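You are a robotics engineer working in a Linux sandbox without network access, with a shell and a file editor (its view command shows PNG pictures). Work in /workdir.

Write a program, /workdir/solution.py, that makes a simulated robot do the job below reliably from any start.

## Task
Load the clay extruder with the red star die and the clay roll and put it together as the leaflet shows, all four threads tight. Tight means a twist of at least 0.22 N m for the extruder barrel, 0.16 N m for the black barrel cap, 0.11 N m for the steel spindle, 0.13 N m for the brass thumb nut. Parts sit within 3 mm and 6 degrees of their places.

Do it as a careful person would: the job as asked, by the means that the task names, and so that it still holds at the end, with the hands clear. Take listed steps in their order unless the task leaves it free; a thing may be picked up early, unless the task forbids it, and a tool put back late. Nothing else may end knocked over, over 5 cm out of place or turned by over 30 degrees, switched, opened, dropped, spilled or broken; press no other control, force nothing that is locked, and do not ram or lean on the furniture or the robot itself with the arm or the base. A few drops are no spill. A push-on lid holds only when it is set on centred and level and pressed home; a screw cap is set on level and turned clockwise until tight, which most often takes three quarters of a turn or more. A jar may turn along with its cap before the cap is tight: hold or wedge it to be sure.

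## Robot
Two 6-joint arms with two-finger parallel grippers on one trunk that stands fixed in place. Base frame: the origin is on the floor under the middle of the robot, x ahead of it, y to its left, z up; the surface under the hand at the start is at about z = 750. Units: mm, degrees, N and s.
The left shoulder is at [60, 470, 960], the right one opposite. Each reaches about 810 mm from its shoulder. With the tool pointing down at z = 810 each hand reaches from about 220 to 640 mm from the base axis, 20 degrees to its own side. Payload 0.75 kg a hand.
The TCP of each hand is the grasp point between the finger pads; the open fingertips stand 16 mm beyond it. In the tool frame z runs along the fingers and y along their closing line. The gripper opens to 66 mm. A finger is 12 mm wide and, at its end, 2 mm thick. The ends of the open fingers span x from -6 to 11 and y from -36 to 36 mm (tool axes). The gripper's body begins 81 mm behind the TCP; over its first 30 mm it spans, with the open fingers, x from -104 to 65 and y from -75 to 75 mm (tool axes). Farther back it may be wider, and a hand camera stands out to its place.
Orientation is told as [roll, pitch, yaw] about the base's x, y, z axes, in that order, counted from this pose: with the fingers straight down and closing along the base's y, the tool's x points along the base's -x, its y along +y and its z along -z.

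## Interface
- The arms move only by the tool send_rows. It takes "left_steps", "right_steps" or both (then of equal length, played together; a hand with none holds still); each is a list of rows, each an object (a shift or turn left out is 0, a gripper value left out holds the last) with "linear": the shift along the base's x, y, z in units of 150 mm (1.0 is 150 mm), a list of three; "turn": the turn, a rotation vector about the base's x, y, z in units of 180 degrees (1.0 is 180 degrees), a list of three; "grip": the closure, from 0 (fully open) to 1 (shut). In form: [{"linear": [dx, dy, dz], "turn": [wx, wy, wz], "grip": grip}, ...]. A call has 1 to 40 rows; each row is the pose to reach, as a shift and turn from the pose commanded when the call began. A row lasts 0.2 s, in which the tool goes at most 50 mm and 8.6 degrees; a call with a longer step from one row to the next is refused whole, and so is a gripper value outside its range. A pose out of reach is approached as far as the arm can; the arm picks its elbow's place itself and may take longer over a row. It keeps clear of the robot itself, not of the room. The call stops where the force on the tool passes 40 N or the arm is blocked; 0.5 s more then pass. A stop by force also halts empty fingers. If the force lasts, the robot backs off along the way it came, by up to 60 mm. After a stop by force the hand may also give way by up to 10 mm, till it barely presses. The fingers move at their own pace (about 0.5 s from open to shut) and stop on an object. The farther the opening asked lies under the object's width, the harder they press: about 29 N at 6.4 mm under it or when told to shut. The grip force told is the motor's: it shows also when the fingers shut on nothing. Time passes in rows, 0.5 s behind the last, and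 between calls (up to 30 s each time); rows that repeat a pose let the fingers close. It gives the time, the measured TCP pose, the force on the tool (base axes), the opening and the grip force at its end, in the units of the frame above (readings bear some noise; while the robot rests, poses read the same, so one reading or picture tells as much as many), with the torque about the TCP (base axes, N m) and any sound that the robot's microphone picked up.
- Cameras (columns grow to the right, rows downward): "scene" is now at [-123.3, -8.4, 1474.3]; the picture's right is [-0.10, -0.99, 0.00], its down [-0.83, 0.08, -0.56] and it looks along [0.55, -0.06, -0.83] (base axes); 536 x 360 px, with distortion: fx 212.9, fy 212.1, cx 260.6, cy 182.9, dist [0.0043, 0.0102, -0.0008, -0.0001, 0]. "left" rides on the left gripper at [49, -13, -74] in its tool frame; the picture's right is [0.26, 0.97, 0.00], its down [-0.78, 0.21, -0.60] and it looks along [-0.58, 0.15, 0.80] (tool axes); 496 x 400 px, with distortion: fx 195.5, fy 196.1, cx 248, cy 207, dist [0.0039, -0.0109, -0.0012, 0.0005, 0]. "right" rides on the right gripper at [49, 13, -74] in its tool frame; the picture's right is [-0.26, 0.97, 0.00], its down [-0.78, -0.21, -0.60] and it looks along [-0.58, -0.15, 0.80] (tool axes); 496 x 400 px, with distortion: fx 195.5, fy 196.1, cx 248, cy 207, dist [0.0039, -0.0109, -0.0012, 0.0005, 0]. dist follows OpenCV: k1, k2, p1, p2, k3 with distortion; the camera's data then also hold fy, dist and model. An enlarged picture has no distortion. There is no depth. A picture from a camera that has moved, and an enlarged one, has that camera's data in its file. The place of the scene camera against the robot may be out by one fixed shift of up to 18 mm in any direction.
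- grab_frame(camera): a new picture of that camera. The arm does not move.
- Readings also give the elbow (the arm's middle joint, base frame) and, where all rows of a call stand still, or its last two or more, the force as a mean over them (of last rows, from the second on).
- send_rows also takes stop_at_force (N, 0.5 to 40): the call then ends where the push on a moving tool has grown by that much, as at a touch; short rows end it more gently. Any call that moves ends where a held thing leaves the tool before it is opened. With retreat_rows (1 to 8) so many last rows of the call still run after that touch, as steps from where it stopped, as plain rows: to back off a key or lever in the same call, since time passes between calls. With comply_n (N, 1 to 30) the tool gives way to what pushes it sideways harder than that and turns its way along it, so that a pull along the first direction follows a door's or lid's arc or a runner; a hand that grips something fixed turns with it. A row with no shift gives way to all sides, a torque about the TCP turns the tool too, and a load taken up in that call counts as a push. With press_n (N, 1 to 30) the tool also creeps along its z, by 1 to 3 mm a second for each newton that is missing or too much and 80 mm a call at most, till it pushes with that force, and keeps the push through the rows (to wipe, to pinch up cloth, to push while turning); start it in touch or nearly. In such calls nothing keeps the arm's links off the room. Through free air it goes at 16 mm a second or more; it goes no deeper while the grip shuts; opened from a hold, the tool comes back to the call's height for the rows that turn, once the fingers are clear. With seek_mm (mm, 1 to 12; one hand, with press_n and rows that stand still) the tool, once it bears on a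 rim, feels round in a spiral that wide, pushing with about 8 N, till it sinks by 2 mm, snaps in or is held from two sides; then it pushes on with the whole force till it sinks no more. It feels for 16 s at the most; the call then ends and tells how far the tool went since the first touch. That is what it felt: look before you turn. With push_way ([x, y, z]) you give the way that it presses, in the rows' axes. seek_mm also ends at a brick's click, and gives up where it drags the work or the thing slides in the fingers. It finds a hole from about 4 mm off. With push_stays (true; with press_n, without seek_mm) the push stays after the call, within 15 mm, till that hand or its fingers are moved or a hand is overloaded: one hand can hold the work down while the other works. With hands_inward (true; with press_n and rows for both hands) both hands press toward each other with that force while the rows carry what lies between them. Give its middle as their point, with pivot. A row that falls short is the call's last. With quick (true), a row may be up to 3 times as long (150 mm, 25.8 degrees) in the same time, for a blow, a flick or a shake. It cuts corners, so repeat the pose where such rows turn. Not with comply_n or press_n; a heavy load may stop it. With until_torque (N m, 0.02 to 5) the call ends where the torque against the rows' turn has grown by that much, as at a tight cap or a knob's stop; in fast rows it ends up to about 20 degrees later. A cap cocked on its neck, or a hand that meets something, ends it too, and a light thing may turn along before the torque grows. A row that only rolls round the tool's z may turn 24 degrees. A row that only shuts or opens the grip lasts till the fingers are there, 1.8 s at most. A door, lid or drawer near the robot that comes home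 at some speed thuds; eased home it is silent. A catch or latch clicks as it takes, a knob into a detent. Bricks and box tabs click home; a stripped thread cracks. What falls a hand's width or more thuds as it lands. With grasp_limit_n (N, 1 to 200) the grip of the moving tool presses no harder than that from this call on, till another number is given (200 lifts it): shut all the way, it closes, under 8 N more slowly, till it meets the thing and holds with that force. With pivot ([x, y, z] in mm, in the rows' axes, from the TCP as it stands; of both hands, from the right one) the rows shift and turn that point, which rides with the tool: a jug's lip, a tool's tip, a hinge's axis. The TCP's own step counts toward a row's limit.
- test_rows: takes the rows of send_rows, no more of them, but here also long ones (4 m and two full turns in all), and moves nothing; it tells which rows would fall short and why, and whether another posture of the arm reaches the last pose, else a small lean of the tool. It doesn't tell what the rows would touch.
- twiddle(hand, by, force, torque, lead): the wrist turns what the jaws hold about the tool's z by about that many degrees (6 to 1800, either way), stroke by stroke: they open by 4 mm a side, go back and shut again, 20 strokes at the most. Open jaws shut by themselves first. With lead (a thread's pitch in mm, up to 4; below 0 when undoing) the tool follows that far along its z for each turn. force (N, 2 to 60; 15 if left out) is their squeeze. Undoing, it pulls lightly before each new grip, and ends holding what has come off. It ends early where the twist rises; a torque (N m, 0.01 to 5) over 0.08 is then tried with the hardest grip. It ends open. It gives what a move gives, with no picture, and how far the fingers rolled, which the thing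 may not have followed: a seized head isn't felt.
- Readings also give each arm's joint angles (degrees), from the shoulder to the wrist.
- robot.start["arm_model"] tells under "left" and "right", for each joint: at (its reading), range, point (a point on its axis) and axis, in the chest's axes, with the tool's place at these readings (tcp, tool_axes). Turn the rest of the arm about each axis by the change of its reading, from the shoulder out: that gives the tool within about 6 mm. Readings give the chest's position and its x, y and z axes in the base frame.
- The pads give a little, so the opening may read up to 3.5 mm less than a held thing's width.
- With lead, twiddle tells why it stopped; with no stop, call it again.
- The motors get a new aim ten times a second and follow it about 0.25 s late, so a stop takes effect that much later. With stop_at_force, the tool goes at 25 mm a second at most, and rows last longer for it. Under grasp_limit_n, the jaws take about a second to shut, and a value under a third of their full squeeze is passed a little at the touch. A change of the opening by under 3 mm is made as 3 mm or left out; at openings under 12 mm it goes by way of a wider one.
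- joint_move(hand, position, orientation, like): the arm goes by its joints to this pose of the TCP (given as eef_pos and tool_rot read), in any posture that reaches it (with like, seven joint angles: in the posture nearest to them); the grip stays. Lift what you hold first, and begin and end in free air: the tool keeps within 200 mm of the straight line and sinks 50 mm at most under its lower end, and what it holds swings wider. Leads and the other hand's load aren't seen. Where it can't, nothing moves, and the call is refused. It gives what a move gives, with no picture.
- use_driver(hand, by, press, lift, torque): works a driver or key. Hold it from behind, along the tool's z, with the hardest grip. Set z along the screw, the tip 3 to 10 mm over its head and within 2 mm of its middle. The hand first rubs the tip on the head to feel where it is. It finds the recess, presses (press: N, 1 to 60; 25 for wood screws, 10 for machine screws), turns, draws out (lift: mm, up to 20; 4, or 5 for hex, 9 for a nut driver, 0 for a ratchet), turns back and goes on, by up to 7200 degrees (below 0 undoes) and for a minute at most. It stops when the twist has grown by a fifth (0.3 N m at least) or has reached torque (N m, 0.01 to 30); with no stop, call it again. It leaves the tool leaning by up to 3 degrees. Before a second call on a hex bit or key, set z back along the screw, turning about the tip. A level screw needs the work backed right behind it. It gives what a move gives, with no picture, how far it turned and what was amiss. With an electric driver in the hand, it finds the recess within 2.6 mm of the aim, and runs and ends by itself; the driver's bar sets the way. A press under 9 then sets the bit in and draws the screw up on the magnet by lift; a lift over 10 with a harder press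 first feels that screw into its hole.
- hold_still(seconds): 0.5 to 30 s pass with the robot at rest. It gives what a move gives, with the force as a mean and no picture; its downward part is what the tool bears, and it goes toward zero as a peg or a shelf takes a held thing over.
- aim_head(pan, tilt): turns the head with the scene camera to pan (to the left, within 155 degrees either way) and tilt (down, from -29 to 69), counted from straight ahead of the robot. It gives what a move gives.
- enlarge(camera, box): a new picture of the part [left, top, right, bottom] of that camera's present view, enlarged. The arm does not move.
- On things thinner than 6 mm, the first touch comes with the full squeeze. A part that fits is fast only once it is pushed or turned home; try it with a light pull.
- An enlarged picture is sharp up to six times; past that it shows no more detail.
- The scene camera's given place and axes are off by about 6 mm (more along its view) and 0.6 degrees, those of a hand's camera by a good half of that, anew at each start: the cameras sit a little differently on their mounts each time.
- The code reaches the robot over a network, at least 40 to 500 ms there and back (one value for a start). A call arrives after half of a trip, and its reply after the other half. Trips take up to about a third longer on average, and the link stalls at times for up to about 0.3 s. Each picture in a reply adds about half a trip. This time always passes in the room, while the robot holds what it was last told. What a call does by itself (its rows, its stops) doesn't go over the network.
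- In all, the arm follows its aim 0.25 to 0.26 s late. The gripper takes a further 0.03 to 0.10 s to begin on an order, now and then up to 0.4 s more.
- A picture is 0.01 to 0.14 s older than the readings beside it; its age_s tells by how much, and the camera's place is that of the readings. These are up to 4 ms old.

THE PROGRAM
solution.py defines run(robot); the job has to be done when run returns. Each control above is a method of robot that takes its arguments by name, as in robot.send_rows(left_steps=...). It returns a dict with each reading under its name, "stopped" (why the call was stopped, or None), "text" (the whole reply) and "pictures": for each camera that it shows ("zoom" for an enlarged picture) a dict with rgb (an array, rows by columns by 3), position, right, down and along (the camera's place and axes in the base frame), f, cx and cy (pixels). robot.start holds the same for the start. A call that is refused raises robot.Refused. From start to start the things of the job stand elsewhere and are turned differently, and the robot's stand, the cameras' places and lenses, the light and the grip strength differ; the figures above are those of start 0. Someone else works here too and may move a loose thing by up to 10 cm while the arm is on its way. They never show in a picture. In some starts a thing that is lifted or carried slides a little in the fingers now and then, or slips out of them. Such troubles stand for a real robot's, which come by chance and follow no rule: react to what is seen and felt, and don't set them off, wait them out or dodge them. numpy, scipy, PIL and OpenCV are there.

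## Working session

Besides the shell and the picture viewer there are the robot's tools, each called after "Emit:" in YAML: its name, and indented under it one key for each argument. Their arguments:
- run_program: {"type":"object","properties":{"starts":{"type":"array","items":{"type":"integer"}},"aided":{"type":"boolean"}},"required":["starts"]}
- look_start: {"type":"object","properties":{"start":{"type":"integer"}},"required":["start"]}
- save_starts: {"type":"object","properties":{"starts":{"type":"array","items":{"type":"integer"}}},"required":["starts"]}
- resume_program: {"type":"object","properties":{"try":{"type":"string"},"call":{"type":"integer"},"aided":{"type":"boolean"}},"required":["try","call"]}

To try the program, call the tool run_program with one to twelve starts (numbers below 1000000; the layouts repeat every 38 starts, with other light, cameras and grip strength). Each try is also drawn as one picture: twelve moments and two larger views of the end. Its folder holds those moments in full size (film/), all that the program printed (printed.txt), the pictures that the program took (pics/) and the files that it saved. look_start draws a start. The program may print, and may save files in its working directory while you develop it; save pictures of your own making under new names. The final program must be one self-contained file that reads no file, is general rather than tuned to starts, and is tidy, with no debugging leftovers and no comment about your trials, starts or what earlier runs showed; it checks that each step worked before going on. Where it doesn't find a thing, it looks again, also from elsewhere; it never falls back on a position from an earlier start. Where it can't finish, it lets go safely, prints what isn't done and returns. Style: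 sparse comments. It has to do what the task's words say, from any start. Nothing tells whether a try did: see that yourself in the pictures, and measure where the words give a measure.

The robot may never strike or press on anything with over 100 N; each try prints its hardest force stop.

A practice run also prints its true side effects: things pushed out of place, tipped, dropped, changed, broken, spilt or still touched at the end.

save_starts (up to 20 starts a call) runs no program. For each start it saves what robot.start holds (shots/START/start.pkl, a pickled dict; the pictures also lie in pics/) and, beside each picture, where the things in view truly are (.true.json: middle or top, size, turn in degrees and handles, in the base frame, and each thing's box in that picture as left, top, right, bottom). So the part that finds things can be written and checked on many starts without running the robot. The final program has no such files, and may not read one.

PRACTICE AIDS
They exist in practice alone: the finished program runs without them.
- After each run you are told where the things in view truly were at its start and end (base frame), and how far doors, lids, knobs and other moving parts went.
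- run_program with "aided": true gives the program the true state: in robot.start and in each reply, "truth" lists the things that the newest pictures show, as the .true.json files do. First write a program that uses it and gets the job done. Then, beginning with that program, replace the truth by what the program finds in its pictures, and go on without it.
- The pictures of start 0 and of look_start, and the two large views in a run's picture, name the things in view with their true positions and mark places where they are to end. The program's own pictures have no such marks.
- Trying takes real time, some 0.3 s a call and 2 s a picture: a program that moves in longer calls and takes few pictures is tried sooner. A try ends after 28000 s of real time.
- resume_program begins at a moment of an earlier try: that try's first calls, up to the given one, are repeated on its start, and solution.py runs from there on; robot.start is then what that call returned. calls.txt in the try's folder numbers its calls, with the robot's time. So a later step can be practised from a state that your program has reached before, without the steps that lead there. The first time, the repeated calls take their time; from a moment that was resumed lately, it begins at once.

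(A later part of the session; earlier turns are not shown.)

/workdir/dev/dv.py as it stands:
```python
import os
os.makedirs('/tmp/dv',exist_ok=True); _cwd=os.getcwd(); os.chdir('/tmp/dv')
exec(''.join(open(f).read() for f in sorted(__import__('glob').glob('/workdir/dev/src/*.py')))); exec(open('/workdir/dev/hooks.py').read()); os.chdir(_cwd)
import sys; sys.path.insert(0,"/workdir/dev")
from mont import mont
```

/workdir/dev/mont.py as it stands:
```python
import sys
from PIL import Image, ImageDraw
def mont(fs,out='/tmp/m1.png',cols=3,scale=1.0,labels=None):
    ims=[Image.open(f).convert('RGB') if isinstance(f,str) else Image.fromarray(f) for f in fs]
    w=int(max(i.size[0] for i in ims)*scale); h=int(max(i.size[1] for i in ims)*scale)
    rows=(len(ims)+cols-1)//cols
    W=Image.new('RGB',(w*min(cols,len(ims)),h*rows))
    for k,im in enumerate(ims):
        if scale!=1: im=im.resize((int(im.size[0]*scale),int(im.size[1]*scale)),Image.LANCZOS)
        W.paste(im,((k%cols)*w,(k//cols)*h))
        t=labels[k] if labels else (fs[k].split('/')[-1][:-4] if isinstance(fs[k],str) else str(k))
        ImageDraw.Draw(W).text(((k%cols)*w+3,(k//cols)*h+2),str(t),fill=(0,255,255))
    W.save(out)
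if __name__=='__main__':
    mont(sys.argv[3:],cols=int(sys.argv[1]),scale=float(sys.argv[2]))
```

```bash
cd /workdir/dev; cat src/00_core.py src/10_robot.py
```

```text
"""Loads and assembles the clay extruder. Lengths are in mm, angles in degrees."""
import contextlib
import copy
import functools
import itertools

import cv2
import numpy as np
from scipy.ndimage import gaussian_filter1d
from scipy.optimize import least_squares
from scipy.sparse.csgraph import dijkstra
from scipy.spatial import ConvexHull
from scipy.spatial.transform import Rotation

TABLE_Z, BOARD_Z = 750.0, 760.0
BOARD_HALF = np.array([160.0, 400.0])
UP = np.array([0.0, 0.0, 1.0])


class Trouble(Exception):
    """A step did not work."""


def retrying(action, arguments):
    """Calls the action with one argument after the other till it works."""
    for argument in arguments:
        try:
            return action(argument)
        except (Trouble, ValueError, IndexError) as trouble:
            note("TROUBLE", trouble)
            last = trouble
    raise Trouble(last)


def first(pair):
    return pair[0]


# ---------------------------------------------------------------- geometry

def pose(at=(0, 0, 0), turn=(0, 0, 0)):
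    T = np.eye(4)
    T[:3, :3] = cv2.Rodrigues(np.radians(np.array(turn, float)))[0]
    T[:3, 3] = at
    return T


def shift(x=0.0, y=0.0, z=0.0):
    return pose((x, y, z))


def spin(axis, angle):
    """Turn about the x (0), y (1) or z (2) axis; the angle may be an array."""
    a = np.radians(angle)
    T = np.zeros(np.shape(a) + (4, 4))
    i, j = (axis + 1) % 3, (axis + 2) % 3
    T[..., 3, 3] = T[..., axis, axis] = 1
    T[..., i, i] = T[..., j, j] = np.cos(a)
    T[..., j, i] = np.sin(a)
    T[..., i, j] = -np.sin(a)
    return T


def inv(T):
    return np.linalg.inv(T)


def carry(T, points):
    return np.asarray(points, float) @ T[:3, :3].T + T[:3, 3]


def turn_between(A, B):
    return Rotation.from_matrix(B[:3, :3] @ A[:3, :3].T).as_rotvec(degrees=True)


def nudged(T, by=(0, 0, 0), turn=(0, 0, 0), about=None):
    """T turned about a point (its own origin by default) and shifted, in base axes."""
    about = T[:3, 3] if about is None else np.asarray(about, float)
    return pose(about + by, turn) @ pose(-about) @ T


def norm(v):
    return np.linalg.norm(v, axis=-1)


def unit(v):
    return v / np.maximum(norm(v), 1e-9)[..., None]


def wrap(angle, period=360.0):
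    return (angle + period / 2) % period - period / 2


def angle_between(a, b):
    return np.degrees(np.arccos(np.clip(np.sum(unit(a) * unit(b), -1), -1, 1)))


def turn_onto(a, b):
    return unit(np.cross(a, b)) * angle_between(a, b)


def heading(v):
    return np.degrees(np.arctan2(v[1], v[0]))


# ---------------------------------------------------------------- arm kinematics

TOOL_DOWN = spin(1, 180.0)
UPPER, CRANK, FOREARM, HAND = 300.0, 60.0, 300.0, 199.6
JOINT_LOW = np.array([-175.0, -104, 2, -175, -105, -175])
JOINT_HIGH = np.array([175.0, 70, 178, 175, 126, 175])


def shoulder(side):
    return np.array([60.0, 470.0 * side, 960.0])


def links(side, q):
    """Frames at the shoulder, elbow, wrist and TCP."""
    q = np.moveaxis(np.asarray(q, float), -1, 0)
    upper = pose(shoulder(side)) @ spin(2, -side * q[0]) @ spin(1, q[1])
    elbow = upper @ shift(CRANK, 0, UPPER) @ spin(1, q[2])
    wrist = elbow @ shift(z=FOREARM) @ spin(2, -side * q[3]) @ spin(1, q[4])
    return upper, elbow, wrist, wrist @ spin(2, -side * q[5]) @ shift(z=HAND)


def forward(side, q):
    return links(side, q)[3]


def inverse(side, T):
    """Both wrist postures for each pose, shape (..., 2, 6); NaN where out of reach."""
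    d = T[..., :3, 3] - HAND * T[..., :3, 2] - shoulder(side)
    upper, crank = np.hypot(CRANK, UPPER), np.degrees(np.arctan2(CRANK, UPPER))
    cos = (norm(d) ** 2 - upper ** 2 - FOREARM ** 2) / (2 * upper * FOREARM)
    bend = np.arccos(np.clip(cos, -1, 1))
    swing = np.degrees(np.arctan2(d[..., 1], d[..., 0]))
    lean = np.degrees(np.arctan2(norm(d[..., :2]), d[..., 2])
                      - np.arctan2(FOREARM * np.sin(bend), upper + FOREARM * np.cos(bend)))
    bend = np.degrees(bend)
    M = spin(1, -lean - bend) @ spin(2, -swing) @ T
    roll = np.degrees(np.arctan2(M[..., 1, 2], M[..., 0, 2]))
    pitch = np.degrees(np.arccos(np.clip(M[..., 2, 2], -1, 1)))
    twist = np.degrees(np.arctan2(M[..., 2, 1], -M[..., 2, 0]))
    q = np.stack([np.stack([-side * swing, lean - crank, bend + crank, wrap(-side * roll + flip),
                            sign * pitch, wrap(-side * twist + flip)], -1)
                  for sign, flip in ((1, 0), (-1, 180))], -2)
    return np.where((np.abs(cos) <= 1)[..., None, None], q, np.nan)


def nearest_posture(side, T, near):
    both = near + wrap(inverse(side, T) - near)
    return both[np.argmin(np.abs(both - near).sum(-1))]


def droop(side, q):
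    """How far the joints give under the arm's own weight."""
    _, elbow, wrist, tool = links(side, q)
    out = unit((wrist[:3, 3] - shoulder(side)) * [1, 1, 0])
    e, w, t = ((T[:3, 3] - shoulder(side)) @ out for T in (elbow, wrist, tool @ shift(z=-120)))
    return np.array([0, 1.33 * (e + t) + 0.7 * w, 0.66 * (w - e) + 1.25 * (t - e), 0, 0, 0]) / 1000


# ---------------------------------------------------------------- robot

class Link:
    """Passes calls to the robot and keeps the newest readings."""

    def __init__(self, robot):
        self.robot = robot
        self.state = dict(robot.start)

    def call(self, name, **arguments):
        try:
            reply = getattr(self.robot, name)(**arguments)
        except self.robot.Refused as refusal:
            raise Trouble(f"{name} was refused: {refusal}") from refusal
        self.state.update(reply)
        return reply

    def shoot(self, camera, box=None):
        if box is None:
            return self.call("grab_frame", camera=camera)["pictures"][camera]
        return self.call("enlarge", camera=camera, box=[int(v) for v in box])["pictures"]["zoom"]


class View:
    """A picture with its lens and its place."""

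    def __init__(self, shot):
        self.rgb = np.ascontiguousarray(shot["rgb"][..., :3])
        self.size = np.array(self.rgb.shape[1::-1])
        self.focal = np.array([shot["f"], shot.get("fy", shot["f"])], float)
        self.centre = np.array([shot["cx"], shot["cy"]], float)
        self.dist = shot.get("dist")
        u, _, v = np.linalg.svd(np.stack([shot["right"], shot["down"], shot["along"]], 1))
        self.told = pose(shot["position"])
        self.told[:3, :3] = u @ v
        self.pose = self.told

    @property
    def eye(self):
        return self.pose[:3, 3]

    def project(self, points):
        d = (np.asarray(points, float) - self.eye) @ self.pose[:3, :3]
        xy = d[..., :2] / np.maximum(d[..., 2:], 1e-3)
        if self.dist is not None:
            k1, k2, p1, p2, k3 = self.dist
            x, y = np.moveaxis(np.clip(xy, -3, 3), -1, 0)
            r = x * x + y * y
            gain = r * (k1 + r * (k2 + r * k3))
            bent = np.stack([x * gain + 2 * p1 * x * y + p2 * (r + 2 * x * x),
                             y * gain + 2 * p2 * x * y + p1 * (r + 2 * y * y)], -1)
            xy = xy + bent * (r < 4)[..., None]
        return xy * self.focal + self.centre

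    def ray(self, uv):
        """The way that a pixel looks, leaving distortion aside."""
        return self.pose[:3, :3] @ np.r_[(uv - self.centre) / self.focal, 1]

    def margin(self, uv):
        return np.minimum(uv, self.size - 1 - uv).min(-1)

    def sample(self, uv, image=None):
        grid = np.clip(uv, -9, 9999).astype(np.float32)
        image = self.rgb if image is None else image
        return cv2.remap(image, grid[..., 0], grid[..., 1], cv2.INTER_LINEAR, borderMode=cv2.BORDER_REPLICATE)


class Camera:
    """Wide and enlarged pictures of one camera."""

    def __init__(self, link, name):
        self.link, self.name = link, name
        self.lens = View(link.robot.start["pictures"][name])

    def wide(self):
        self.lens = View(self.link.shoot(self.name))
        self.lens.pose = self.camera_now()
        return copy.copy(self.lens)

    def close_up(self, points, most=6.0):
        """An enlarged picture that takes in these points, or None if they are out of view."""
        self.lens.pose = self.camera_now()
        uv, size = self.lens.project(points), self.lens.size
        low, high = np.clip(uv.min(0), 0, size), np.clip(uv.max(0), 0, size)
        if (high - low).min() < 2:
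            return None
        half = size / 2 * np.clip(((high - low) / size).max(), 1 / most, 0.8)
        middle = np.clip((low + high) / 2, half, size - half)
        view = View(self.link.shoot(self.name, np.r_[middle - half, middle + half]))
        view.pose = self.camera_now()
        return view


class Head(Camera):
    def __init__(self, link):
        super().__init__(link, "scene")
        self.correction = np.eye(4)

    def camera_now(self):
        return self.correction @ self.lens.told


class Arm(Camera):
    """One arm with its camera. Poses and joint angles are true ones: the readings plus fitted errors."""

    LEAST_STEP = np.array([0.04, 0.06, 0.08, 0.03, 0.03, 0.1])
    FRICTION = np.array([0.25, 0.27, 0.17, 0.08, 0.08, 0.15])
    ERROR_SPREAD = np.array([2, 1, 1, 4, 4, 4, 0.4, 0.4, 0.4, 4, 4, 4, 12, 12, 5, 0.8])
    OPEN = 66.0

    def __init__(self, link, name):
        super().__init__(link, name)
        self.side = 1 if name == "left" else -1
        self.mount = inv(self.told_pose()) @ self.lens.told
        self.errors = np.zeros(16)
        self.sightings = []
        self.slack, self.bias = np.zeros(6), np.zeros(6)
        self.aim = self.told_pose()
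        self.held = None
        self.home = inverse(self.side, shift(300, 470 * self.side, 1040) @ TOOL_DOWN)[0]
        self.trail = [self.home]

    def reading(self, what):
        return np.array(self.link.state[f"{self.name}_{what}"], float)

    def told_pose(self):
        T = pose(self.reading("eef_pos"))
        T[:3, :3] = Rotation.from_euler("xyz", self.reading("tool_rot"), degrees=True).as_matrix()
        return T @ TOOL_DOWN

    def told_joints(self):
        near = np.delete(self.reading("joint angles"), 2)
        q = nearest_posture(self.side, self.told_pose(), near)
        return near if np.isnan(q).any() else q

    @property
    def joints(self):
        return self.told_joints() + self.errors[:6]

    @property
    def tool(self):
        return self.tool_at(self.joints)

    @property
    def width(self):
        return float(self.reading("gripper_width"))

    @property
    def parked(self):
        return np.abs(self.joints - self.home).max() < 8

    @property
    def carried(self):
        """The pose of what the hand holds."""
        return self.tool @ inv(self.held.tool)

    def load(self):
        """Points of what the hand holds, in the tool frame."""
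        if self.held is None:
            return None
        shape = self.held.kind.shape
        return carry(inv(self.held.tool), np.r_[shape.corners, shape.edges[::4, :3]])

    def base(self, errors=None):
        errors = self.errors if errors is None else errors
        return nudged(np.eye(4), errors[12:15], (0, 0, errors[15]), about=shoulder(self.side))

    def tool_at(self, q):
        return self.base() @ forward(self.side, q)

    def postures(self, T):
        return inverse(self.side, inv(self.base()) @ T)

    def posture_near(self, T, near):
        return nearest_posture(self.side, inv(self.base()) @ T, near)

    def camera_at(self, told_joints, errors):
        tool = self.base(errors) @ forward(self.side, told_joints + errors[:6])
        return tool @ nudged(self.mount, errors[9:12], errors[6:9])

    def camera_now(self):
        return self.camera_at(self.told_joints(), self.errors)

    def learn(self, seen, weight):
        """Fits joint offsets, camera mount and base shift to the places where the camera found itself."""
        self.sightings.append((self.told_joints(), seen, weight))
        joints, places, weights = (np.array(column) for column in zip(*self.sightings))

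        def misfit(errors):
            T = self.camera_at(joints, errors)
            turn = Rotation.from_matrix(places[:, :3, :3] @ T[:, :3, :3].transpose(0, 2, 1))
            gap = np.c_[turn.as_rotvec(degrees=True), places[:, :3, 3] - T[:, :3, 3]]
            return np.r_[np.einsum("nij,nj->ni", weights, gap).ravel(), errors / self.ERROR_SPREAD]

        self.errors = least_squares(misfit, self.errors, loss="soft_l1", f_scale=2.0).x

    def command(self, told, slack):
        """The joint commands under which the arm rests there, each joint led by its friction."""
        sag = droop(self.side, told)
        return told - sag + (self.FRICTION + 0.37 * np.abs(sag)) * slack + self.bias

    def strain(self):
        """How far each joint's command lies beyond the one that would just hold it where it is."""
        told = self.told_joints()
        return np.nan_to_num(nearest_posture(self.side, self.aim, told) - self.command(told, self.slack))

    def follow(self, path, **options):
        """Plays joint waypoints; a plain number among them is an opening for the fingers."""
        at, slack, last = self.told_joints(), np.zeros(6), self.aim
        rows = []
        for q in path:
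            if np.isscalar(q):
                rows += [(last, {"grip": float(np.clip(1 - q / self.OPEN, 0, 1))})] * 2
                continue
            q = q - self.errors[:6]
            moves = np.abs(q - at) > self.LEAST_STEP
            slack, at = np.where(moves, np.sign(q - at), slack), np.where(moves, q, at)
            T = forward(self.side, self.command(at, slack))
            gap, turn = T[:3, 3] - last[:3, 3], turn_between(last, T)
            count = int(max(norm(gap) / 45, norm(turn) / 8.4)) + 1
            rows += [(nudged(last, gap * k / count, turn * k / count), {}) for k in range(1, count + 1)]
            last, self.slack = T, slack
        for batch in np.array_split(np.arange(len(rows)), (len(rows) + 39) // 40):
            origin, self.aim = self.aim, rows[batch[-1]][0]
            steps = [{"linear": list((T[:3, 3] - origin[:3, 3]) / 150), "turn": list(turn_between(origin, T) / 180), **grip}
                     for T, grip in (rows[k] for k in batch)]
            self.check(self.link.call("send_rows", **{f"{self.name}_steps": steps}, **options))

    def check(self, reply):
        if reply["stopped"]:
            self.aim, self.slack = forward(self.side, self.command(self.told_joints(), 0)), np.zeros(6)
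            raise Trouble(f"the {self.name} arm: {reply['stopped']}")

    def relax(self):
        """Stops pushing on whatever the hand touches."""
        self.follow([self.joints] * 2)

    def line_path(self, T, q, step, about=None):
        """Joint waypoints that carry a point of the tool straight to where pose T puts it."""
        here = self.tool_at(q)
        about = np.zeros(3) if about is None else about
        start = carry(here, about)
        gap, turn = carry(T, about) - start, turn_between(here, T)
        count = int(np.ceil(max(norm(gap) / step, norm(turn) / 5, 1)))
        path = []
        for part in np.arange(1, count + 1) / count:
            q = self.posture_near(nudged(here, gap * part, turn * part, start), q)
            if np.isnan(q).any():
                raise Trouble(f"the {self.name} arm cannot reach that far")
            path.append(q)
        return path

    def line(self, T, step=20.0):
        self.follow(self.line_path(T, self.joints, step))

    def settle(self, T, within, tip=(0, 0, 0), upright=0.2):
        """Brings a point of the tool to its place by as few joints as will do; the height counts less."""
        scale = np.diag([1, 1, upright])
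        for _ in range(5):
            q = self.joints

            def gap(joints):
                now = self.tool_at(joints)
                return np.r_[scale @ (carry(T, tip) - carry(now, tip)), 0.7 * turn_between(now, T)]

            left = gap(q)
            if norm(left) < within:
                break
            J = np.array([left - gap(q + 0.1 * d) for d in np.eye(6)]).T / 0.1
            for free in ([3, 4, 5], [0, 3, 4, 5], [0, 2, 3, 4, 5], [0, 1, 2, 3, 4, 5]):
                A = J[:, free]
                step = np.zeros(6)
                step[free] = np.linalg.solve(A.T @ A + 0.01 * np.eye(len(free)), A.T @ left)
                if norm(left - J @ step) < 0.7 * within:
                    break
            count = int(np.ceil(max(norm(left[:3]) / 15, norm(left[3:]) / 3)))
            path = [q + step * k / count for k in range(1, count + 1)]
            self.follow(path + path[-1:])
            note("   settle", left[:3], step, self.joints - q, self.bias)
            self.bias = np.clip(self.bias + 0.3 * self.strain() * np.abs(self.slack), -0.8, 0.8)
        return norm(scale @ (carry(T, tip) - carry(self.tool, tip)))

    def swing(self, q, halvings=4):
        """Goes to a posture by the joints, in pieces if need be."""
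        start, told = self.told_joints(), q - self.errors[:6]
        where = forward(self.side, np.linspace(start, told, 13))[:, :3, 3]
        bulge = norm(where - np.linspace(where[0], where[-1], 13)).max()
        if not halvings or (bulge < 170 and where[:, 2].min() > where[[0, -1], 2].min() - 35):
            slack = np.where(np.abs(told - start) > 0.5, np.sign(told - start), 0)
            self.bias *= 0.7
            T = forward(self.side, self.command(told, slack)) @ TOOL_DOWN
            try:
                reply = self.link.call(
                    "joint_move", hand=self.name, position=list(T[:3, 3]), like=list(np.insert(told, 2, 0.0)),
                    orientation=list(Rotation.from_matrix(T[:3, :3]).as_euler("xyz", degrees=True)))
            except Trouble:
                if not halvings:
                    raise
            else:
                self.slack, self.aim = slack, T @ TOOL_DOWN
                return self.check(reply)
        between = (self.joints + q) / 2
        between[4] = np.copysign(max(abs(between[4]), 8), between[4])
        self.swing(between, halvings - 1)
        self.swing(q, halvings - 1)

    def grip(self, width, **options):
        self.follow([width], **options)

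    def rest(self, seconds=0.5):
        self.check(self.link.call("hold_still", seconds=seconds))
```

```bash
cd /workdir/dev; cat lk.py; ls ../runs/036_start9 | grep -E "v09[0-9]|v10[5-9]"; ls ../runs/036_start16 | grep -E "v05"; cd ../runs; python3 ../dev/mont.py 3 1 036_start9/v097*.jpg 036_start9/v098*.jpg 036_start16/v050*.jpg 036_start16/v051*.jpg 036_start16/v052*.jpg 036_start16/v054*.jpg
```

```text
exec(open('/workdir/dev/dv.py').read()); exec(open('/workdir/dev/dev.py').read())
import glob,collections,re
note=lambda *a:None
def dumps(pat='035_*',kind=None):
    for f in sorted(glob.glob(f'/workdir/runs/{pat}/v*.pkl')):
        if kind is None or glob.glob(f[:-4]+'_'+kind+'.jpg'): yield f
def short(f): p=f.split('/'); return p[-2].replace('_start','s')[3:]+'v'+p[-1][1:4]
def path(n,run='035'): s,v=n[1:].split('v'); return f'/workdir/runs/{run}_start{s}/v{int(v):03d}.pkl'
class D:
    def __init__(s,f):
        s.f=f; s.name=short(f); s.view,s.screens,s.kind,s.by,s.across,s.axes,s.finds,s.places=load(f); s.look=Look(s.view,s.screens,s.across,s.axes)
        s.support,s.T=max([f[4:] for f in s.finds],key=first) if s.finds else (0,None)
def show(items,cols=5,scale=0.6,out='/tmp/m1.png'):
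    """items: (view,[(shape,T)],screens,label)"""
    ims=[]
    for v,it,sc,label in items:
        im=overlay(v,it,screens=sc)[...,::-1].copy()
        im=cv2.resize(im,(int(496*scale),int(496*scale*items[0][0].size[1]/items[0][0].size[0])),interpolation=cv2.INTER_AREA)
        cv2.putText(im,label,(3,13),0,0.42,(0,0,0),3); cv2.putText(im,label,(3,13),0,0.42,(255,255,255),1); ims.append(im)
    while len(ims)%cols: ims.append(0*ims[0])
    cv2.imwrite(out,np.vstack([np.hstack(ims[i:i+cols]) for i in range(0,len(ims),cols)]))
v090.pkl
v090_slide.jpg
v091.pkl
v091_slide.jpg
v092.pkl
v092_slide.jpg
v093.pkl
v093_slide.jpg
v094.pkl
v094_slide.jpg
v095_survey.jpg
v096.pkl
v096_stand.jpg
v097_survey.jpg
v098_survey.jpg
v099.pkl
v099_stand.jpg
v105_survey.jpg
v106.pkl
v106_stand.jpg
v107_survey.jpg
v108_survey.jpg
v109.pkl
v109_stand.jpg
v050_survey.jpg
v051.pkl
v051_spindle.jpg
v052_survey.jpg
v053.pkl
v053_spindle.jpg
v054_survey.jpg
v055_survey.jpg
v056_survey.jpg
v057_survey.jpg
v058_survey.jpg
v059_survey.jpg
```

```bash
cd /workdir/dev; cat src/30_shapes.py src/40_parts.py src/60_survey.py
```

```text
# ---------------------------------------------------------------- shapes and their edges in pictures

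def circle(radius, z, count=None, x=0.0):
    count = count or int(np.clip(radius * 2.4, 16, 48))
    a = np.linspace(0, 2 * np.pi, count, endpoint=False)
    step = 2 * np.pi * radius / count
    return np.c_[x + radius * np.cos(a), radius * np.sin(a), np.full(count, z), -step * np.sin(a), step * np.cos(a), 0 * a]


def segment(a, b, step=3.0):
    a, b = np.array(a, float), np.array(b, float)
    count = int(np.clip(norm(b - a) / step, 4, 20))
    return np.c_[a + np.outer((np.arange(count) + 0.5) / count, b - a), np.tile((b - a) / count, (count, 1))]


def rectangle(x0, x1, y0, y1, z):
    corners = [(x0, y0, z), (x1, y0, z), (x1, y1, z), (x0, y1, z)]
    return np.concatenate([segment(corners[k - 1], corners[k]) for k in range(4)])


class Solid:
    """A union of convex pieces, each given by its corner points."""

    def __init__(self, pieces):
        self.pieces = [np.array(piece, float) for piece in pieces]
        planes = [np.unique(ConvexHull(piece).equations.round(5), axis=0) for piece in self.pieces]
        self.starts = np.cumsum([0] + [len(p) for p in planes[:-1]])
        self.planes = np.concatenate(planes)
        self.corners = np.concatenate(self.pieces)
        self.middle = (self.corners.min(0) + self.corners.max(0)) / 2
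        self.radius = norm(self.corners - self.middle).max()

    def gap(self, points):
        """A lower bound of each point's distance; negative inside."""
        heights = points @ self.planes[:, :3].T + self.planes[:, 3]
        return np.maximum.reduceat(heights, self.starts, axis=-1).min(-1)

    def hides(self, points, eye, grow=-0.15):
        near, far = (p @ self.planes[:, :3].T + self.planes[:, 3] - grow for p in (points, eye))
        cut = near / np.where(near == far, 1e-9, near - far)
        enter = np.maximum.reduceat(np.where(near > 0, np.where(far > 0, 2, cut), 0), self.starts, axis=-1)
        leave = np.minimum.reduceat(np.where(far > 0, cut, 1), self.starts, axis=-1)
        return (enter < leave).any(-1)


def drum_corners(radius, low, high, x=0.0):
    return np.r_[circle(radius, low, 20, x), circle(radius, high, 20, x)][:, :3]


def block_corners(*limits):
    return np.array(list(itertools.product(limits[:2], limits[2:4], limits[4:])), float)


class Shape(Solid):
    """Drums (radius, low, high, x) and blocks (x0, x1, y0, y1, z0, z1), with further edges drawn on them."""

    def __init__(self, drums=(), blocks=(), marks=(), rounding=0.0, rims=True):
        self.drums = [tuple(drum) + (0.0,) * (4 - len(drum)) for drum in drums]
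        super().__init__([drum_corners(*drum) for drum in self.drums] + [block_corners(*b) for b in blocks])
        lines = [(edges, 0 * UP, 0 * UP) for edges in marks]
        for radius, low, high, x in self.drums if rims else ():
            for z, face in ((low, -UP), (high, UP)):
                lines.append((circle(radius, z, x=x), circle(radius, 0)[:, :3] / radius, face))
        for limits in np.reshape(blocks, (-1, 3, 2)) if rims else ():
            for axis, i, j in itertools.product(range(3), (0, 1), (0, 1)):
                along, one, other = np.roll(np.eye(3), -axis, 0)
                corner = one * limits[:, i] + other * limits[:, j]
                ends = [corner + along * limits[:, k] for k in (0, 1)]
                lines.append((segment(*ends), one * (2 * i - 1), other * (2 * j - 1)))
        self.edges = np.concatenate([edges for edges, _, _ in lines])
        self.faces = np.concatenate([np.stack(np.broadcast_arrays(edges[:, :3], a, b)[1:], 1) for edges, a, b in lines])
        beyond = self.edges[:, None, :3] + 0.5 * self.faces - 0.4 * self.faces[:, ::-1]
        self.faces *= rounding * (self.gap(beyond) > 0).all(1)[:, None, None]
        self.skin = self.spread_points(0.8)

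    def spread_points(self, inset, step=4.0):
        """Points just under the surface."""
        low, high = self.corners.min(0), self.corners.max(0)
        step = max(step, self.radius / 11)
        axes = [np.linspace(a + inset, b - inset, int((b - a) / step) + 2) for a, b in zip(low, high)]
        points = np.stack(np.meshgrid(*axes), -1).reshape(-1, 3)
        gap = self.gap(points)
        return points[(gap < -inset / 2) & (gap > -step)]

    def outline(self, eye):
        """The edge points that can be seen from there, with their directions."""
        facing = np.einsum("nij,nj->ni", self.faces, eye - self.edges[:, :3])
        shares = unit(np.where((facing > 0).all(1, keepdims=True), 1.0, np.abs(facing[:, ::-1])))
        edges, insets = [self.edges], [np.einsum("ni,nij->nj", shares - 1, self.faces)]
        for radius, low, high, x in self.drums:
            d = eye[:2] - [x, 0]
            if norm(d) > radius + 1:
                for a in np.arctan2(d[1], d[0]) + np.array([-1, 1]) * np.arccos(radius / norm(d)):
                    foot = [x + radius * np.cos(a), radius * np.sin(a)]
                    edges.append(segment(foot + [low], foot + [high]))
                    insets.append(0 * edges[-1][:, :3])
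        edges, insets = np.concatenate(edges), np.concatenate(insets)
        return np.c_[edges[:, :3] + insets, edges[:, 3:]][~self.hides(edges[:, :3], eye)]


def detail(whole, shape):
    """A piece of a larger solid, to be fitted by itself."""
    shape.hides = whole.hides
    return shape


def tapered_square(*levels):
    """Corners and edges of a post with these (half width, height)."""
    rings = [[(x * half, y * half, z) for x, y in ((1, 1), (-1, 1), (-1, -1), (1, -1))] for half, z in levels]
    edges = [segment(ring[k - 1], ring[k], 1.2) for ring in rings for k in range(4)]
    edges += [segment(a, b, 1.0) for low, high in zip(rings, rings[1:]) for a, b in zip(low, high)]
    return np.reshape(rings, (-1, 3)), edges


def in_sight(view, points, screens):
    """Which points are in the picture and not behind one of the screens, each a solid and its pose."""
    free = (view.margin(view.project(points)) > 3) & ((points - view.eye) @ view.pose[:3, 2] > 5)
    for solid, T in screens:
        if free.any():
            back = inv(T)
            free[free] = ~solid.hides(carry(back, points[free]), carry(back, view.eye), grow=0.8)
    return free


def drawn(shape, T, view, screens=()):
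    """Visible edge points in the shape's frame, their pixels, the edges' normals there and their shares of the whole."""
    edges = shape.outline(carry(inv(T), view.eye))
    edges = edges[in_sight(view, carry(T, edges[:, :3]), screens)]
    uv = view.project(carry(T, edges[:, :3]))
    along = view.project(carry(T, edges[:, :3] + 0.02 * edges[:, 3:])) - uv
    return edges[:, :3], uv, unit(along)[:, ::-1] * [1, -1], norm(along) / max(norm(along).sum(), 1e-9)


def pixels_per_mm(view, points):
    return view.focal[0] / np.maximum((points - view.eye) @ view.pose[:3, 2], 10)


def shading(view):
    """Brightness and colour channels in which a step of 1 is a clear edge."""
    if not hasattr(view, "shading"):
        log = np.log(cv2.GaussianBlur(view.rgb.astype(np.float32), (0, 0), 0.7) + 25)
        view.shading = np.dstack([5 * log.mean(2), 9 * (log[..., 0] - log[..., 1]), 7 * (log[..., 1] - log[..., 2])])
    return view.shading


def nearest_edges(view, uv, normals, reach, length):
    """Offset along each normal to the likeliest edge, and that edge's strength between 0 and 1."""
    offsets = np.arange(-np.ceil(reach) - 5, np.ceil(reach) + 5.1, 0.5)
    line = uv[:, None] + normals[:, None] * offsets[:, None]
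    aside = length * normals[:, None, ::-1] * [1, -1]
    halves = [sum(view.sample(line + k * way * aside, shading(view)) for k in (0.35, 1)) / 2 for way in (1, -1)]
    sharp, soft = (gaussian_filter1d(halves, s, axis=2, order=1, mode="nearest") for s in (1.4, 7.0))
    step = 9 * np.sqrt(np.maximum((sharp - 0.7 * soft).prod(0).sum(-1), 0))
    middle, before, after = step[:, 1:-1], step[:, :-2], step[:, 2:]
    strength = middle / (middle + 0.5) * ((middle >= before) & (middle >= after)) * (np.abs(offsets[1:-1]) <= reach)
    best = (strength * np.exp(-0.7 * (offsets[1:-1] / reach) ** 2)).argmax(1)
    b, m, a, s = (v[np.arange(len(uv)), best] for v in (before, middle, after, strength))
    return offsets[1:-1][best] + 0.25 * np.clip((b - a) / np.minimum(b - 2 * m + a, -1e-6), -1, 1), s


def fit_shape(shape, T, view, screens, spread, reaches, axes=np.eye(3)):
    """Fits a pose to edges; spread holds the prior's turns and shifts along the axes.

    Gives the share of the visible edges that the picture bears out, also in the worst direction, and the pose."""
    prior, basis = T, np.kron(np.eye(2), axes)
    H = basis / np.square(spread) @ basis.T
    for reach in reaches:
        points, uv, normals, shares = drawn(shape, T, view, screens)
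        if len(points) < 8:
            return 0.0, T
        scales = pixels_per_mm(view, carry(T, points))
        scale = min(np.median(scales), 6.0)
        zoom, pixels = np.maximum(scales / scale, 0.8), max(reach * scale, 1.5)
        offset, strength = nearest_edges(view, uv, normals * zoom[:, None], pixels, np.clip(scale, 1.2, 4))
        target, noise = np.sum(uv * normals, 1) + offset * zoom, pixels * zoom / 3
        for _ in range(4):
            centre, world = carry(T, shape.middle), carry(T, points)
            uv = view.project(world)
            slope = np.stack([np.sum((view.project(world + 0.1 * d) - uv) * normals, 1) for d in np.eye(3)], 1) * 10
            J, r = np.c_[np.cross(world - centre, slope) * np.pi / 180, slope], target - np.sum(uv * normals, 1)
            weighted = J * (strength / (1 + (r / noise) ** 2) ** 2 / (2 * noise) ** 2)[:, None]
            back = np.r_[turn_between(T, prior), carry(prior, shape.middle) - centre]
            x = np.linalg.solve(H + weighted.T @ J, H @ back + weighted.T @ r)
            T = nudged(T, x[3:], x[:3], centre)
    hits = np.clip(2.6 * strength - 0.35, 0, 1) * (np.abs(r) < 2.6 * noise)
    borne, every, few = (normals.T * hits * shares) @ normals, (normals.T * shares) @ normals, np.eye(2) / len(hits)
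    worst = np.linalg.eigvals(np.linalg.solve(every + few, borne + hits @ shares * few)).real.min()
    return (hits @ shares + worst) / 2, T


def pooled(field, stride, pad):
    size = (stride + 1) | 1
    field = cv2.GaussianBlur(cv2.dilate(field, np.ones((size, size), np.uint8)), (0, 0), 0.4 * stride)
    return np.pad(field[::stride, ::stride], pad)


def edge_fields(view):
    """Edge strength in eight directions."""
    if not hasattr(view, "fields"):
        sharp = 0.6 * (shading(view) - 0.7 * cv2.GaussianBlur(shading(view), (0, 0), 3.5))
        gx, gy = cv2.Sobel(sharp, -1, 1, 0), cv2.Sobel(sharp, -1, 0, 1)
        xx, xy, yy = ((a * b).sum(2) for a, b in ((gx, gx), (gx, gy), (gy, gy)))
        step, angle = np.sqrt(xx + yy), np.arctan2(2 * xy, xx - yy)
        strength = step ** 2 / (step ** 2 + 0.16) * (step > 0.75 * cv2.dilate(step, np.ones((5, 5), np.uint8)))
        view.fields = [(strength * np.maximum(np.cos(angle - k * np.pi / 4), 0) ** 3).astype(np.float32)
                       for k in range(8)]
    return view.fields


def search(shape, poses, view, screens, span, step, paint=None, across=UP):
    """Slides each pose's outline over the picture. Gives (score, pose moved square to `across`), best first."""
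    scale = pixels_per_mm(view, carry(poses[0], shape.middle))
    stride = max(int(round(step * scale)), 1)
    cells = int(span * scale / stride) + 1
    fields = [pooled(field, stride, cells + 1) for field in edge_fields(view)]
    fields = [field - 0.7 * cv2.blur(field, (13, 13)) for field in fields]
    if paint is not None:
        fields.append(np.pad(cv2.blur(paint, (stride, stride))[::stride, ::stride], cells + 1))
    windows = np.lib.stride_tricks.sliding_window_view(np.array(fields), (2 * cells + 1,) * 2, axis=(1, 2))

    def around(layers, uv):
        column, row = np.round(uv / stride).astype(int).T + 1
        return windows[layers, row, column]

    found = []
    for T in poses:
        _, uv, normals, shares = drawn(shape, T, view, screens)
        if len(uv) < 12:
            continue
        ways = np.round(np.arctan2(normals[:, 1], normals[:, 0]) * 8 / np.pi).astype(int) % 8
        score = np.tensordot(shares, around(ways, uv), 1)
        if paint is not None:
            skin = carry(T, shape.skin[::len(shape.skin) // 90 + 1])
            score = score + 0.4 * around(8, np.clip(view.project(skin), 0, view.size - 1)).mean(0)
        moved = (np.array(np.unravel_index(score.argmax(), score.shape))[::-1] - cells) * stride
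        middle = carry(T, shape.middle)
        ray = view.ray(view.project(middle) + moved)
        found.append((score.max(), pose(view.eye + ray * ((middle - view.eye) @ across) / (ray @ across) - middle) @ T))
    return sorted(found, key=lambda pair: -pair[0])


class Look:
    """A picture and the solids that hide things in it. Poses are sought square to `across` and fitted along the axes."""

    def __init__(self, view, screens, across=UP, axes=np.eye(3)):
        self.view, self.screens, self.across, self.axes = view, screens, across, axes

    def fit(self, shape, T, spread, reaches=(2.5, 1.5, 0.8, 0.45)):
        return fit_shape(shape, T, self.view, self.screens, spread, reaches, self.axes)

    def find(self, shape, guesses, span, spread):
        """(support, pose) of the best fit within span of a guess; the first guess is favoured."""
        found = [T for some in (guesses[:1], guesses[1:]) if some for _, T in search(
            shape, some, self.view, self.screens, span, 0.6, across=self.across)[:min(4 + len(some) // 8, 16)]]
        fits = [self.fit(shape, T, spread) for T in found + guesses[:1]]
        fits = [(support * min(len(drawn(shape, T, self.view, self.screens)[0]) / 30, 1) ** 0.5, T) for support, T in fits]

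        def merit(fit):
            moved = norm(carry(fit[1], shape.middle) - carry(guesses[0], shape.middle))
            return fit[0] - min(0.008 * (moved + norm(turn_between(guesses[0], fit[1]))), 0.1)

        return max(fits, key=merit)


# ---------------------------------------------------------------- the parts, each with z up as assembled

class Grip:
    """The fingers close along the part's y, on its point (x, 0, height), and their tips reach beyond that point."""

    def __init__(self, width, height, reach, pitch, x=0.0, cost=0.0):
        self.width, self.pitch, self.cost = width, pitch, cost
        self.opening = min(Arm.OPEN, width + 16)
        self.kind = None
        self.tool = (shift(x, 0, height) @ spin(1, pitch) @ TOOL_DOWN
                     @ shift(-2.5 * abs(np.sin(np.radians(pitch))), 0, reach - FINGER_TIP))

    def measured(self, tool, place):
        """This grip as it has come out."""
        grip = copy.copy(self)
        grip.tool = inv(place) @ tool
        return grip

    def fits(self, width):
        return abs(width - self.width + 1.2) < 2.8


class Kind:
    """A part. Rests are the tilts at which it can lie; spare grips serve only to move it to a handier spot."""

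    def __init__(self, name, shape, colour, rests, grips=(), spare=(), period=0, squeeze=200.0):
        self.name, self.shape, self.colour = name, shape, colour
        self.grips, self.spare = [*grips, *spare], spare
        self.period, self.squeeze = period, squeeze
        self.rests = [self.resting(tilt) for tilt in rests]
        self.turns = spin(2, np.arange(0, 360, period or 15))
        for grip in self.grips:
            grip.kind = self

    def lyings(self, spot, rests):
        """Poses with the middle at that spot, turned every way."""
        turns = [spin(2, yaw) @ rest for rest in rests for yaw in (
            [0] if self.upright(rest) else np.arange(0, self.period or 360, 6))]
        return [pose(spot - carry(T, self.shape.middle)) @ T for T in turns]

    def upright(self, T):
        """Whether this is a round thing that stands on an end."""
        return abs(T[2, 2]) > 0.99 and not self.period

    def resting(self, tilt):
        T = spin(1, tilt) @ pose(-self.shape.middle)
        return shift(z=-carry(T, self.shape.corners)[:, 2].min()) @ T


def grips(width, height, reach, pitches, cost=0.0, x=0.0, best=0):
    """A fan of grips; leaning ones sit higher, so that the fingertips stay level."""
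    return [Grip(width, height + 3 * abs(np.sin(np.radians(2 * pitch))), reach, pitch, x,
                 cost + abs(abs(pitch) - best) / 30) for pitch in pitches]


FINGER_TIP = 16.0
FROM_ABOVE = (0, -15, 15, -28, 28, -40, -52)
LEANING = (-28, -40, -52)
ACROSS = (-90, 90, -75, 75, -60, 60, -105, 105, -120, 120)
SLANTING = (-45, 45, -135, 135)
FROM_BELOW = (180, 160, -160, 135, -135)

STOP_BLOCK = (-34, 34, 40.5, 46, 12, 19.5)
STAND = Kind("stand", Shape(
    [(20, 62, 74), (7, 12, 52, 49), (7, 12, 52, -49)],
    [(-79.6, 79.6, -60, 60, 0, 12), (-59.7, 59.7, -28, 28, 52, 62), (28, 34, -40.5, 40.5, 12, 17),
     (-34, -28, -40.5, 40.5, 12, 17), STOP_BLOCK],
    [circle(11.7, 74), circle(10.2, 72.5)], 2), "green", [0], period=360)
DIE = Kind("red star die", Shape([(18.6, 8, 18), (9.6, 0, 8)]), "red", [0, 180, 90, 42],
           grips(37, 14, 5, FROM_ABOVE) + grips(37, 13, 7, ACROSS + FROM_BELOW, 2, best=90))
BARREL = Kind("barrel", Shape([(26, 0, 26), (18, 26, 92)], marks=[circle(20.9, 0), circle(14.7, 92)]), "grey",
              [97, 0, 180], grips(36, 50, 10, ACROSS, best=80) + grips(36, 72, 10, ACROSS, 0.7, best=80)
              + grips(36, 78, 10, FROM_ABOVE, 0.5) + grips(36, 66, 5, SLANTING + (-90, 90), 3, best=90))
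CLAY = Kind("clay roll", Shape([(13.9, 2, 54), (12, 0, 56)], marks=[circle(12, 0), circle(12, 56)], rims=False),
            "clay", [0, 90], grips(28, 48, 6, FROM_ABOVE) + grips(28, 38, 8, ACROSS, 1, best=75), squeeze=4.0)
PISTON = Kind("piston", Shape([(14.5, 0, 12), (7, 12, 24)]), "brass", [0, 90, 112, 180],
              grips(14, 19, 5, (0, -15, 15, 28)) + grips(14, 19.5, 5, LEANING, x=2.5)
              + grips(29, 7, 7, ACROSS + FROM_BELOW, 2, best=90))
CAP = Kind("barrel cap", Shape([(23.9, 0, 33), (10.9, 33, 40)], marks=[circle(6.8, 40), circle(18.8, 0)], rounding=0.8), "black",
           [0, 90, 180], grips(48, 22, 9, FROM_ABOVE) + grips(48, 18, 10, ACROSS + FROM_BELOW, 2, best=90))
SPINDLE = Kind("spindle", Shape([(4.5, 0, 37), (14.9, 37, 49), (5.6, 49, 59), (2.9, 59, 72)]), "grey", [90, -90],
               grips(30, 43, 8, ACROSS + SLANTING, best=75), grips(9, 27, 4, (-90, 90, -65, 65), 4, best=90))
HANDLE = Kind("handle bar", Shape([], [(-55, 55, -11, 11, 0, 12.3)], [rectangle(-5.4, 5.4, -5.4, 5.4, 12.3)], 1.2),
              "orange", [0], [grip for pitches, cost, x in (
                  ((0, -15, 15, 28, 34), 0, 0), ((-28,), 1, 0), ((28, 34), 1.5, -18), ((34,), 3, -32), ((-40,), 4, -18),
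                  ((-40, -52), 6, -32), ((-52,), 9, -42)) for grip in grips(22, 7, 5, pitches, cost, x)], period=180)
NUT = Kind("thumb nut", Shape([(13.2, 0, 13)], marks=[circle(3.2, 13), circle(3.2, 0)]), "brass", [0, 90],
           grips(27, 7.5, 5, FROM_ABOVE) + grips(27, 6.5, 7, ACROSS, 2, best=90))
SLIDE = Kind("catch slide", Shape([], [(-55.2, 55.2, -27, 27, 0, 16.3)], [rectangle(-51.2, 51.2, -23, 23, 16)], 2.4),
             "white", [0], grips(54, 10.5, 5, LEANING, x=-46), grips(54, 9, 5, FROM_ABOVE), period=180)
BLUE_DIE = Kind("blue die", DIE.shape, "blue", [0])
YELLOW_DIE = Kind("yellow die", DIE.shape, "yellow", [0])
STOP = detail(STAND.shape, Shape(blocks=[STOP_BLOCK], rounding=1.5))
SQUARE_CORNERS, SQUARE_EDGES = tapered_square((4.9, 49), (4.9, 58), (3.1, 60.6))
SQUARE = detail(Solid([SQUARE_CORNERS, drum_corners(2.9, 59, 72)]), Shape([], [(-5, 5, -5, 5, 49, 61)], SQUARE_EDGES, rims=False))
LOOKALIKES = {PISTON: NUT, NUT: PISTON}
LOOSE = (SLIDE, HANDLE, BLUE_DIE, YELLOW_DIE, DIE, CLAY, CAP, BARREL, NUT, PISTON, SPINDLE)


# ---------------------------------------------------------------- finding the things with the scene camera

def paints(rgb, wood):
    light, red, yellow = (a - b for a, b in zip(tones(cv2.GaussianBlur(rgb, (0, 0), 0.7)), tones(wood)))
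    neutral = (yellow < -0.12) & (red > -0.26) & (red < 0.05)
    brass = (yellow > 0.18) & (red < 0.6 * yellow) | (red < -0.1) & (red > -0.33) & (yellow > 0) & (light > 0.1)
    masks = {"green": (red < -0.4) & (yellow > -0.25),
             "red": (red > 0.1) & (yellow < -0.2),
             "clay": (red > 0.13) & (yellow > -0.22) & (yellow < 0.1),
             "orange": (red > 0.12) & (yellow > 0.06) & (red > 0.6 * yellow),
             "brass": brass,
             "yellow": brass | (red < -0.09) & (red > -0.36) & (yellow > -0.14) & (light > -0.5),
             "black": (light < -0.45) & (yellow < -0.05) & (red > -0.27) & (red < 0.05) & (rgb.max(2) > 0),
             "white": neutral & (light > -0.05) | (rgb.min(2) > 225),
             "pale": (yellow < -0.09) & (red > -0.33),
             "paper": (yellow < -0.08) & (red > -0.24) & (light > -0.4),
             "grey": neutral & (light > -1.1),
             "blue": yellow < -0.6}
    return {name: mask.astype(np.float32) for name, mask in masks.items()}


def footprint(view, solid, T, grow=0):
    mask = np.zeros(view.size[::-1], np.uint8)
    for piece in solid.pieces:
        uv = np.clip(view.project(carry(T, piece)), -9999, 9999)
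        cv2.fillConvexPoly(mask, cv2.convexHull(uv.round().astype(np.int32)), 1)
    return cv2.dilate(mask, np.ones((2 * grow + 1,) * 2, np.uint8)) > 0


def top_view(tiles, frame, low=(-260, -680), high=(400, 680)):
    """The tiles joined into one view straight down, at a pixel a millimetre on the board."""
    eye, axes = carry(inv(frame), tiles[0].eye), frame[:3, :3].T
    view = View({"rgb": np.zeros((high[0] - low[0], high[1] - low[1], 3), np.uint8), "f": eye[2],
                 "cx": high[1] - eye[1], "cy": high[0] - eye[0], "position": tiles[0].eye,
                 "right": -axes[1], "down": -axes[0], "along": -axes[2]})
    y, x = np.meshgrid(high[1] - np.arange(view.size[0]), high[0] - np.arange(view.size[1]))
    grid, best = carry(frame, np.stack([x, y, 0 * x], -1)), np.zeros(x.shape)
    for tile in tiles:
        uv = tile.project(grid)
        better = tile.margin(uv) > best
        view.rgb[better], best[better] = tile.sample(uv)[better], tile.margin(uv)[better]
    return view


class Survey:
    """Finds things by colour and outline in one view."""

    def __init__(self, room, view, wood):
        self.room, self.view = room, view
        self.paints = paints(view.rgb, wood)
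        self.screens, self.scores = [], {}
        v, u = np.indices(view.size[::-1])
        rays = np.dstack([(np.dstack([u, v]) - view.centre) / view.focal, np.ones(u.shape)]) @ view.pose[:3, :3].T
        ground = carry(inv(room.frame), view.eye + rays * (TABLE_Z - view.eye[2]) / np.minimum(rays[..., 2:], -0.01))
        self.open = (erode(view.rgb.max(2) > 0, 9) & (ground[..., 0] > -200) & (ground[..., 0] < 390)
                     & (np.abs(ground[..., 1]) < np.minimum(650, 630 + ground[..., 0])))
        for solid, T in room.fixed:
            self.explain(solid, T)

    def explain(self, solid, T):
        self.screens.append((solid, T))
        self.open &= ~footprint(self.view, solid, T, 3)
        covered = footprint(self.view, solid, T, 1)
        for paint in self.paints.values():
            paint[covered] = 0

    def find_leaflet(self):
        lean = spin(1, 26)
        poses = [self.room.frame @ pose((225, 0, TABLE_Z - BOARD_Z), (0, 0, yaw)) @ lean for yaw in np.arange(-14, 14.1, 1)]
        found = search(LEAFLET_FOOT, poses, self.view, (), 90, 2, self.paints["paper"])
        place = found[0][1] @ inv(lean)
        self.room.fixed.append((LEAFLET, place))
        self.explain(LEAFLET, place)

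    def grounded(self, shape, T):
        """Slides the pose along the line of sight till it rests."""
        ray = carry(T, shape.middle) - self.view.eye
        moves = np.outer(np.arange(-40, 80, 0.5), ray / ray[2])
        return pose(moves[(self.room.clearance(shape, T, moves) > -0.3).argmax()]) @ T

    def guesses(self, kind, spot, rests):
        poses = kind.lyings(spot, rests)
        return poses + self.room.tipped(filter(kind.upright, poses), spot, min(kind.shape.radius, 30), (-10, 15, 30, 45))

    def judge(self, kind, T):
        """Refines a guess; gives how well the picture bears it out, and the pose."""
        shape, loose = kind.shape, kind is not STAND
        tilt = 8 if loose and self.room.over_edge(carry(T, shape.middle), shape.radius / 1.5) is not None else 0.2
        T = self.grounded(shape, T) if loose else shift(z=BOARD_Z - T[2, 3]) @ T
        support, T = fit_shape(shape, T, self.view, self.screens, (tilt, tilt, 6, 5, 5, 0.3), (4, 2.5, 1.6))
        T = self.grounded(shape, T) if loose else T
        skin = carry(T, shape.skin)
        free = in_sight(self.view, skin, self.screens)
        if free.mean() < 0.25:
            return 0.0, T
        colour = self.view.sample(self.view.project(skin[free])[None], self.paints[kind.colour]).mean()
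        body, halo = footprint(self.view, shape, T, 2), footprint(self.view, shape, T, 6)
        spill = self.paints[kind.colour][halo & ~body].mean()
        return support * (0.3 + 0.7 * min(1.3 * colour, 1)) * (1 - spill) * min(free.mean() + 0.4, 1), T

    def spots(self, kind, count):
        """Middles of clusters of edges, those of the right colour first."""
        size = int(1.4 * kind.shape.radius * pixels_per_mm(self.view, self.room.frame[:3, 3])) | 1
        ways = [cv2.blur(field * (field > 0.3) * self.open, (size, size)) for field in edge_fields(self.view)]
        rounded = sum(ways) - np.abs(sum(way * np.exp(0.25j * np.pi * k) for k, way in enumerate(ways))) / 0.8
        paint = self.paints[kind.colour]
        paint = np.maximum(cv2.blur(paint * self.open, (size, size)) - cv2.blur(paint, (3 * size, size)), 0)
        density = cv2.GaussianBlur(np.sqrt(np.maximum(rounded + 0.2 * sum(ways), 0)) * (paint + 0.06), (0, 0), size / 6)
        for _ in range(count):
            _, peak, _, uv = cv2.minMaxLoc(density)
            if peak < 0.003:
                break
            cv2.circle(density, uv, size, 0, -1)
            ray = self.view.ray(np.array(uv))
            yield self.view.eye + ray * (BOARD_Z + kind.rests[0][2, 3] + (kind.rests[0] @ np.r_[kind.shape.middle, 0])[2]
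                                         - self.view.eye[2]) / ray[2]

    def find(self, kind, last=None):
        """(score, pose); the place where the thing was last seen has the benefit of the doubt."""
        best = (0.0, None) if last is None else self.judge(kind, last)
        if best[0] > 0.55:
            return best[0] + 0.25, best[1]
        for rests in (kind.rests[:1], kind.rests[1:]):
            for spot in self.spots(kind, 6) if rests and best[0] < 0.7 else ():
                found = search(kind.shape, self.guesses(kind, spot, rests), self.view, (), 10 + kind.shape.radius / 3, 2,
                               self.paints[kind.colour])
                best = max([best] + [self.judge(kind, T) for _, T in found[:6 if kind is STAND else 3]], key=first)
                if best[0] > 0.85:
                    break
        return best

    def find_all(self, kinds, least):
        """Places of these things; the clearest are settled first, so that no spot is taken twice."""
        places = {}
        for wanted in (0.65, least):
            found = {kind: self.find(kind, self.room.places.get(kind)) for kind in kinds if kind not in places}
            while found and max(map(first, found.values())) > wanted:
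                kind = max(found, key=lambda kind: found[kind][0])
                note("survey", kind, *found[kind])
                self.scores[kind], places[kind] = found.pop(kind)
                self.explain(kind.shape, places[kind])
                covered = footprint(self.view, kind.shape, places[kind])
                for other, (_, T) in list(found.items()):
                    if T is not None and (covered & footprint(self.view, other.shape, T)).any():
                        found[other] = self.find(other, T)
        return places
```

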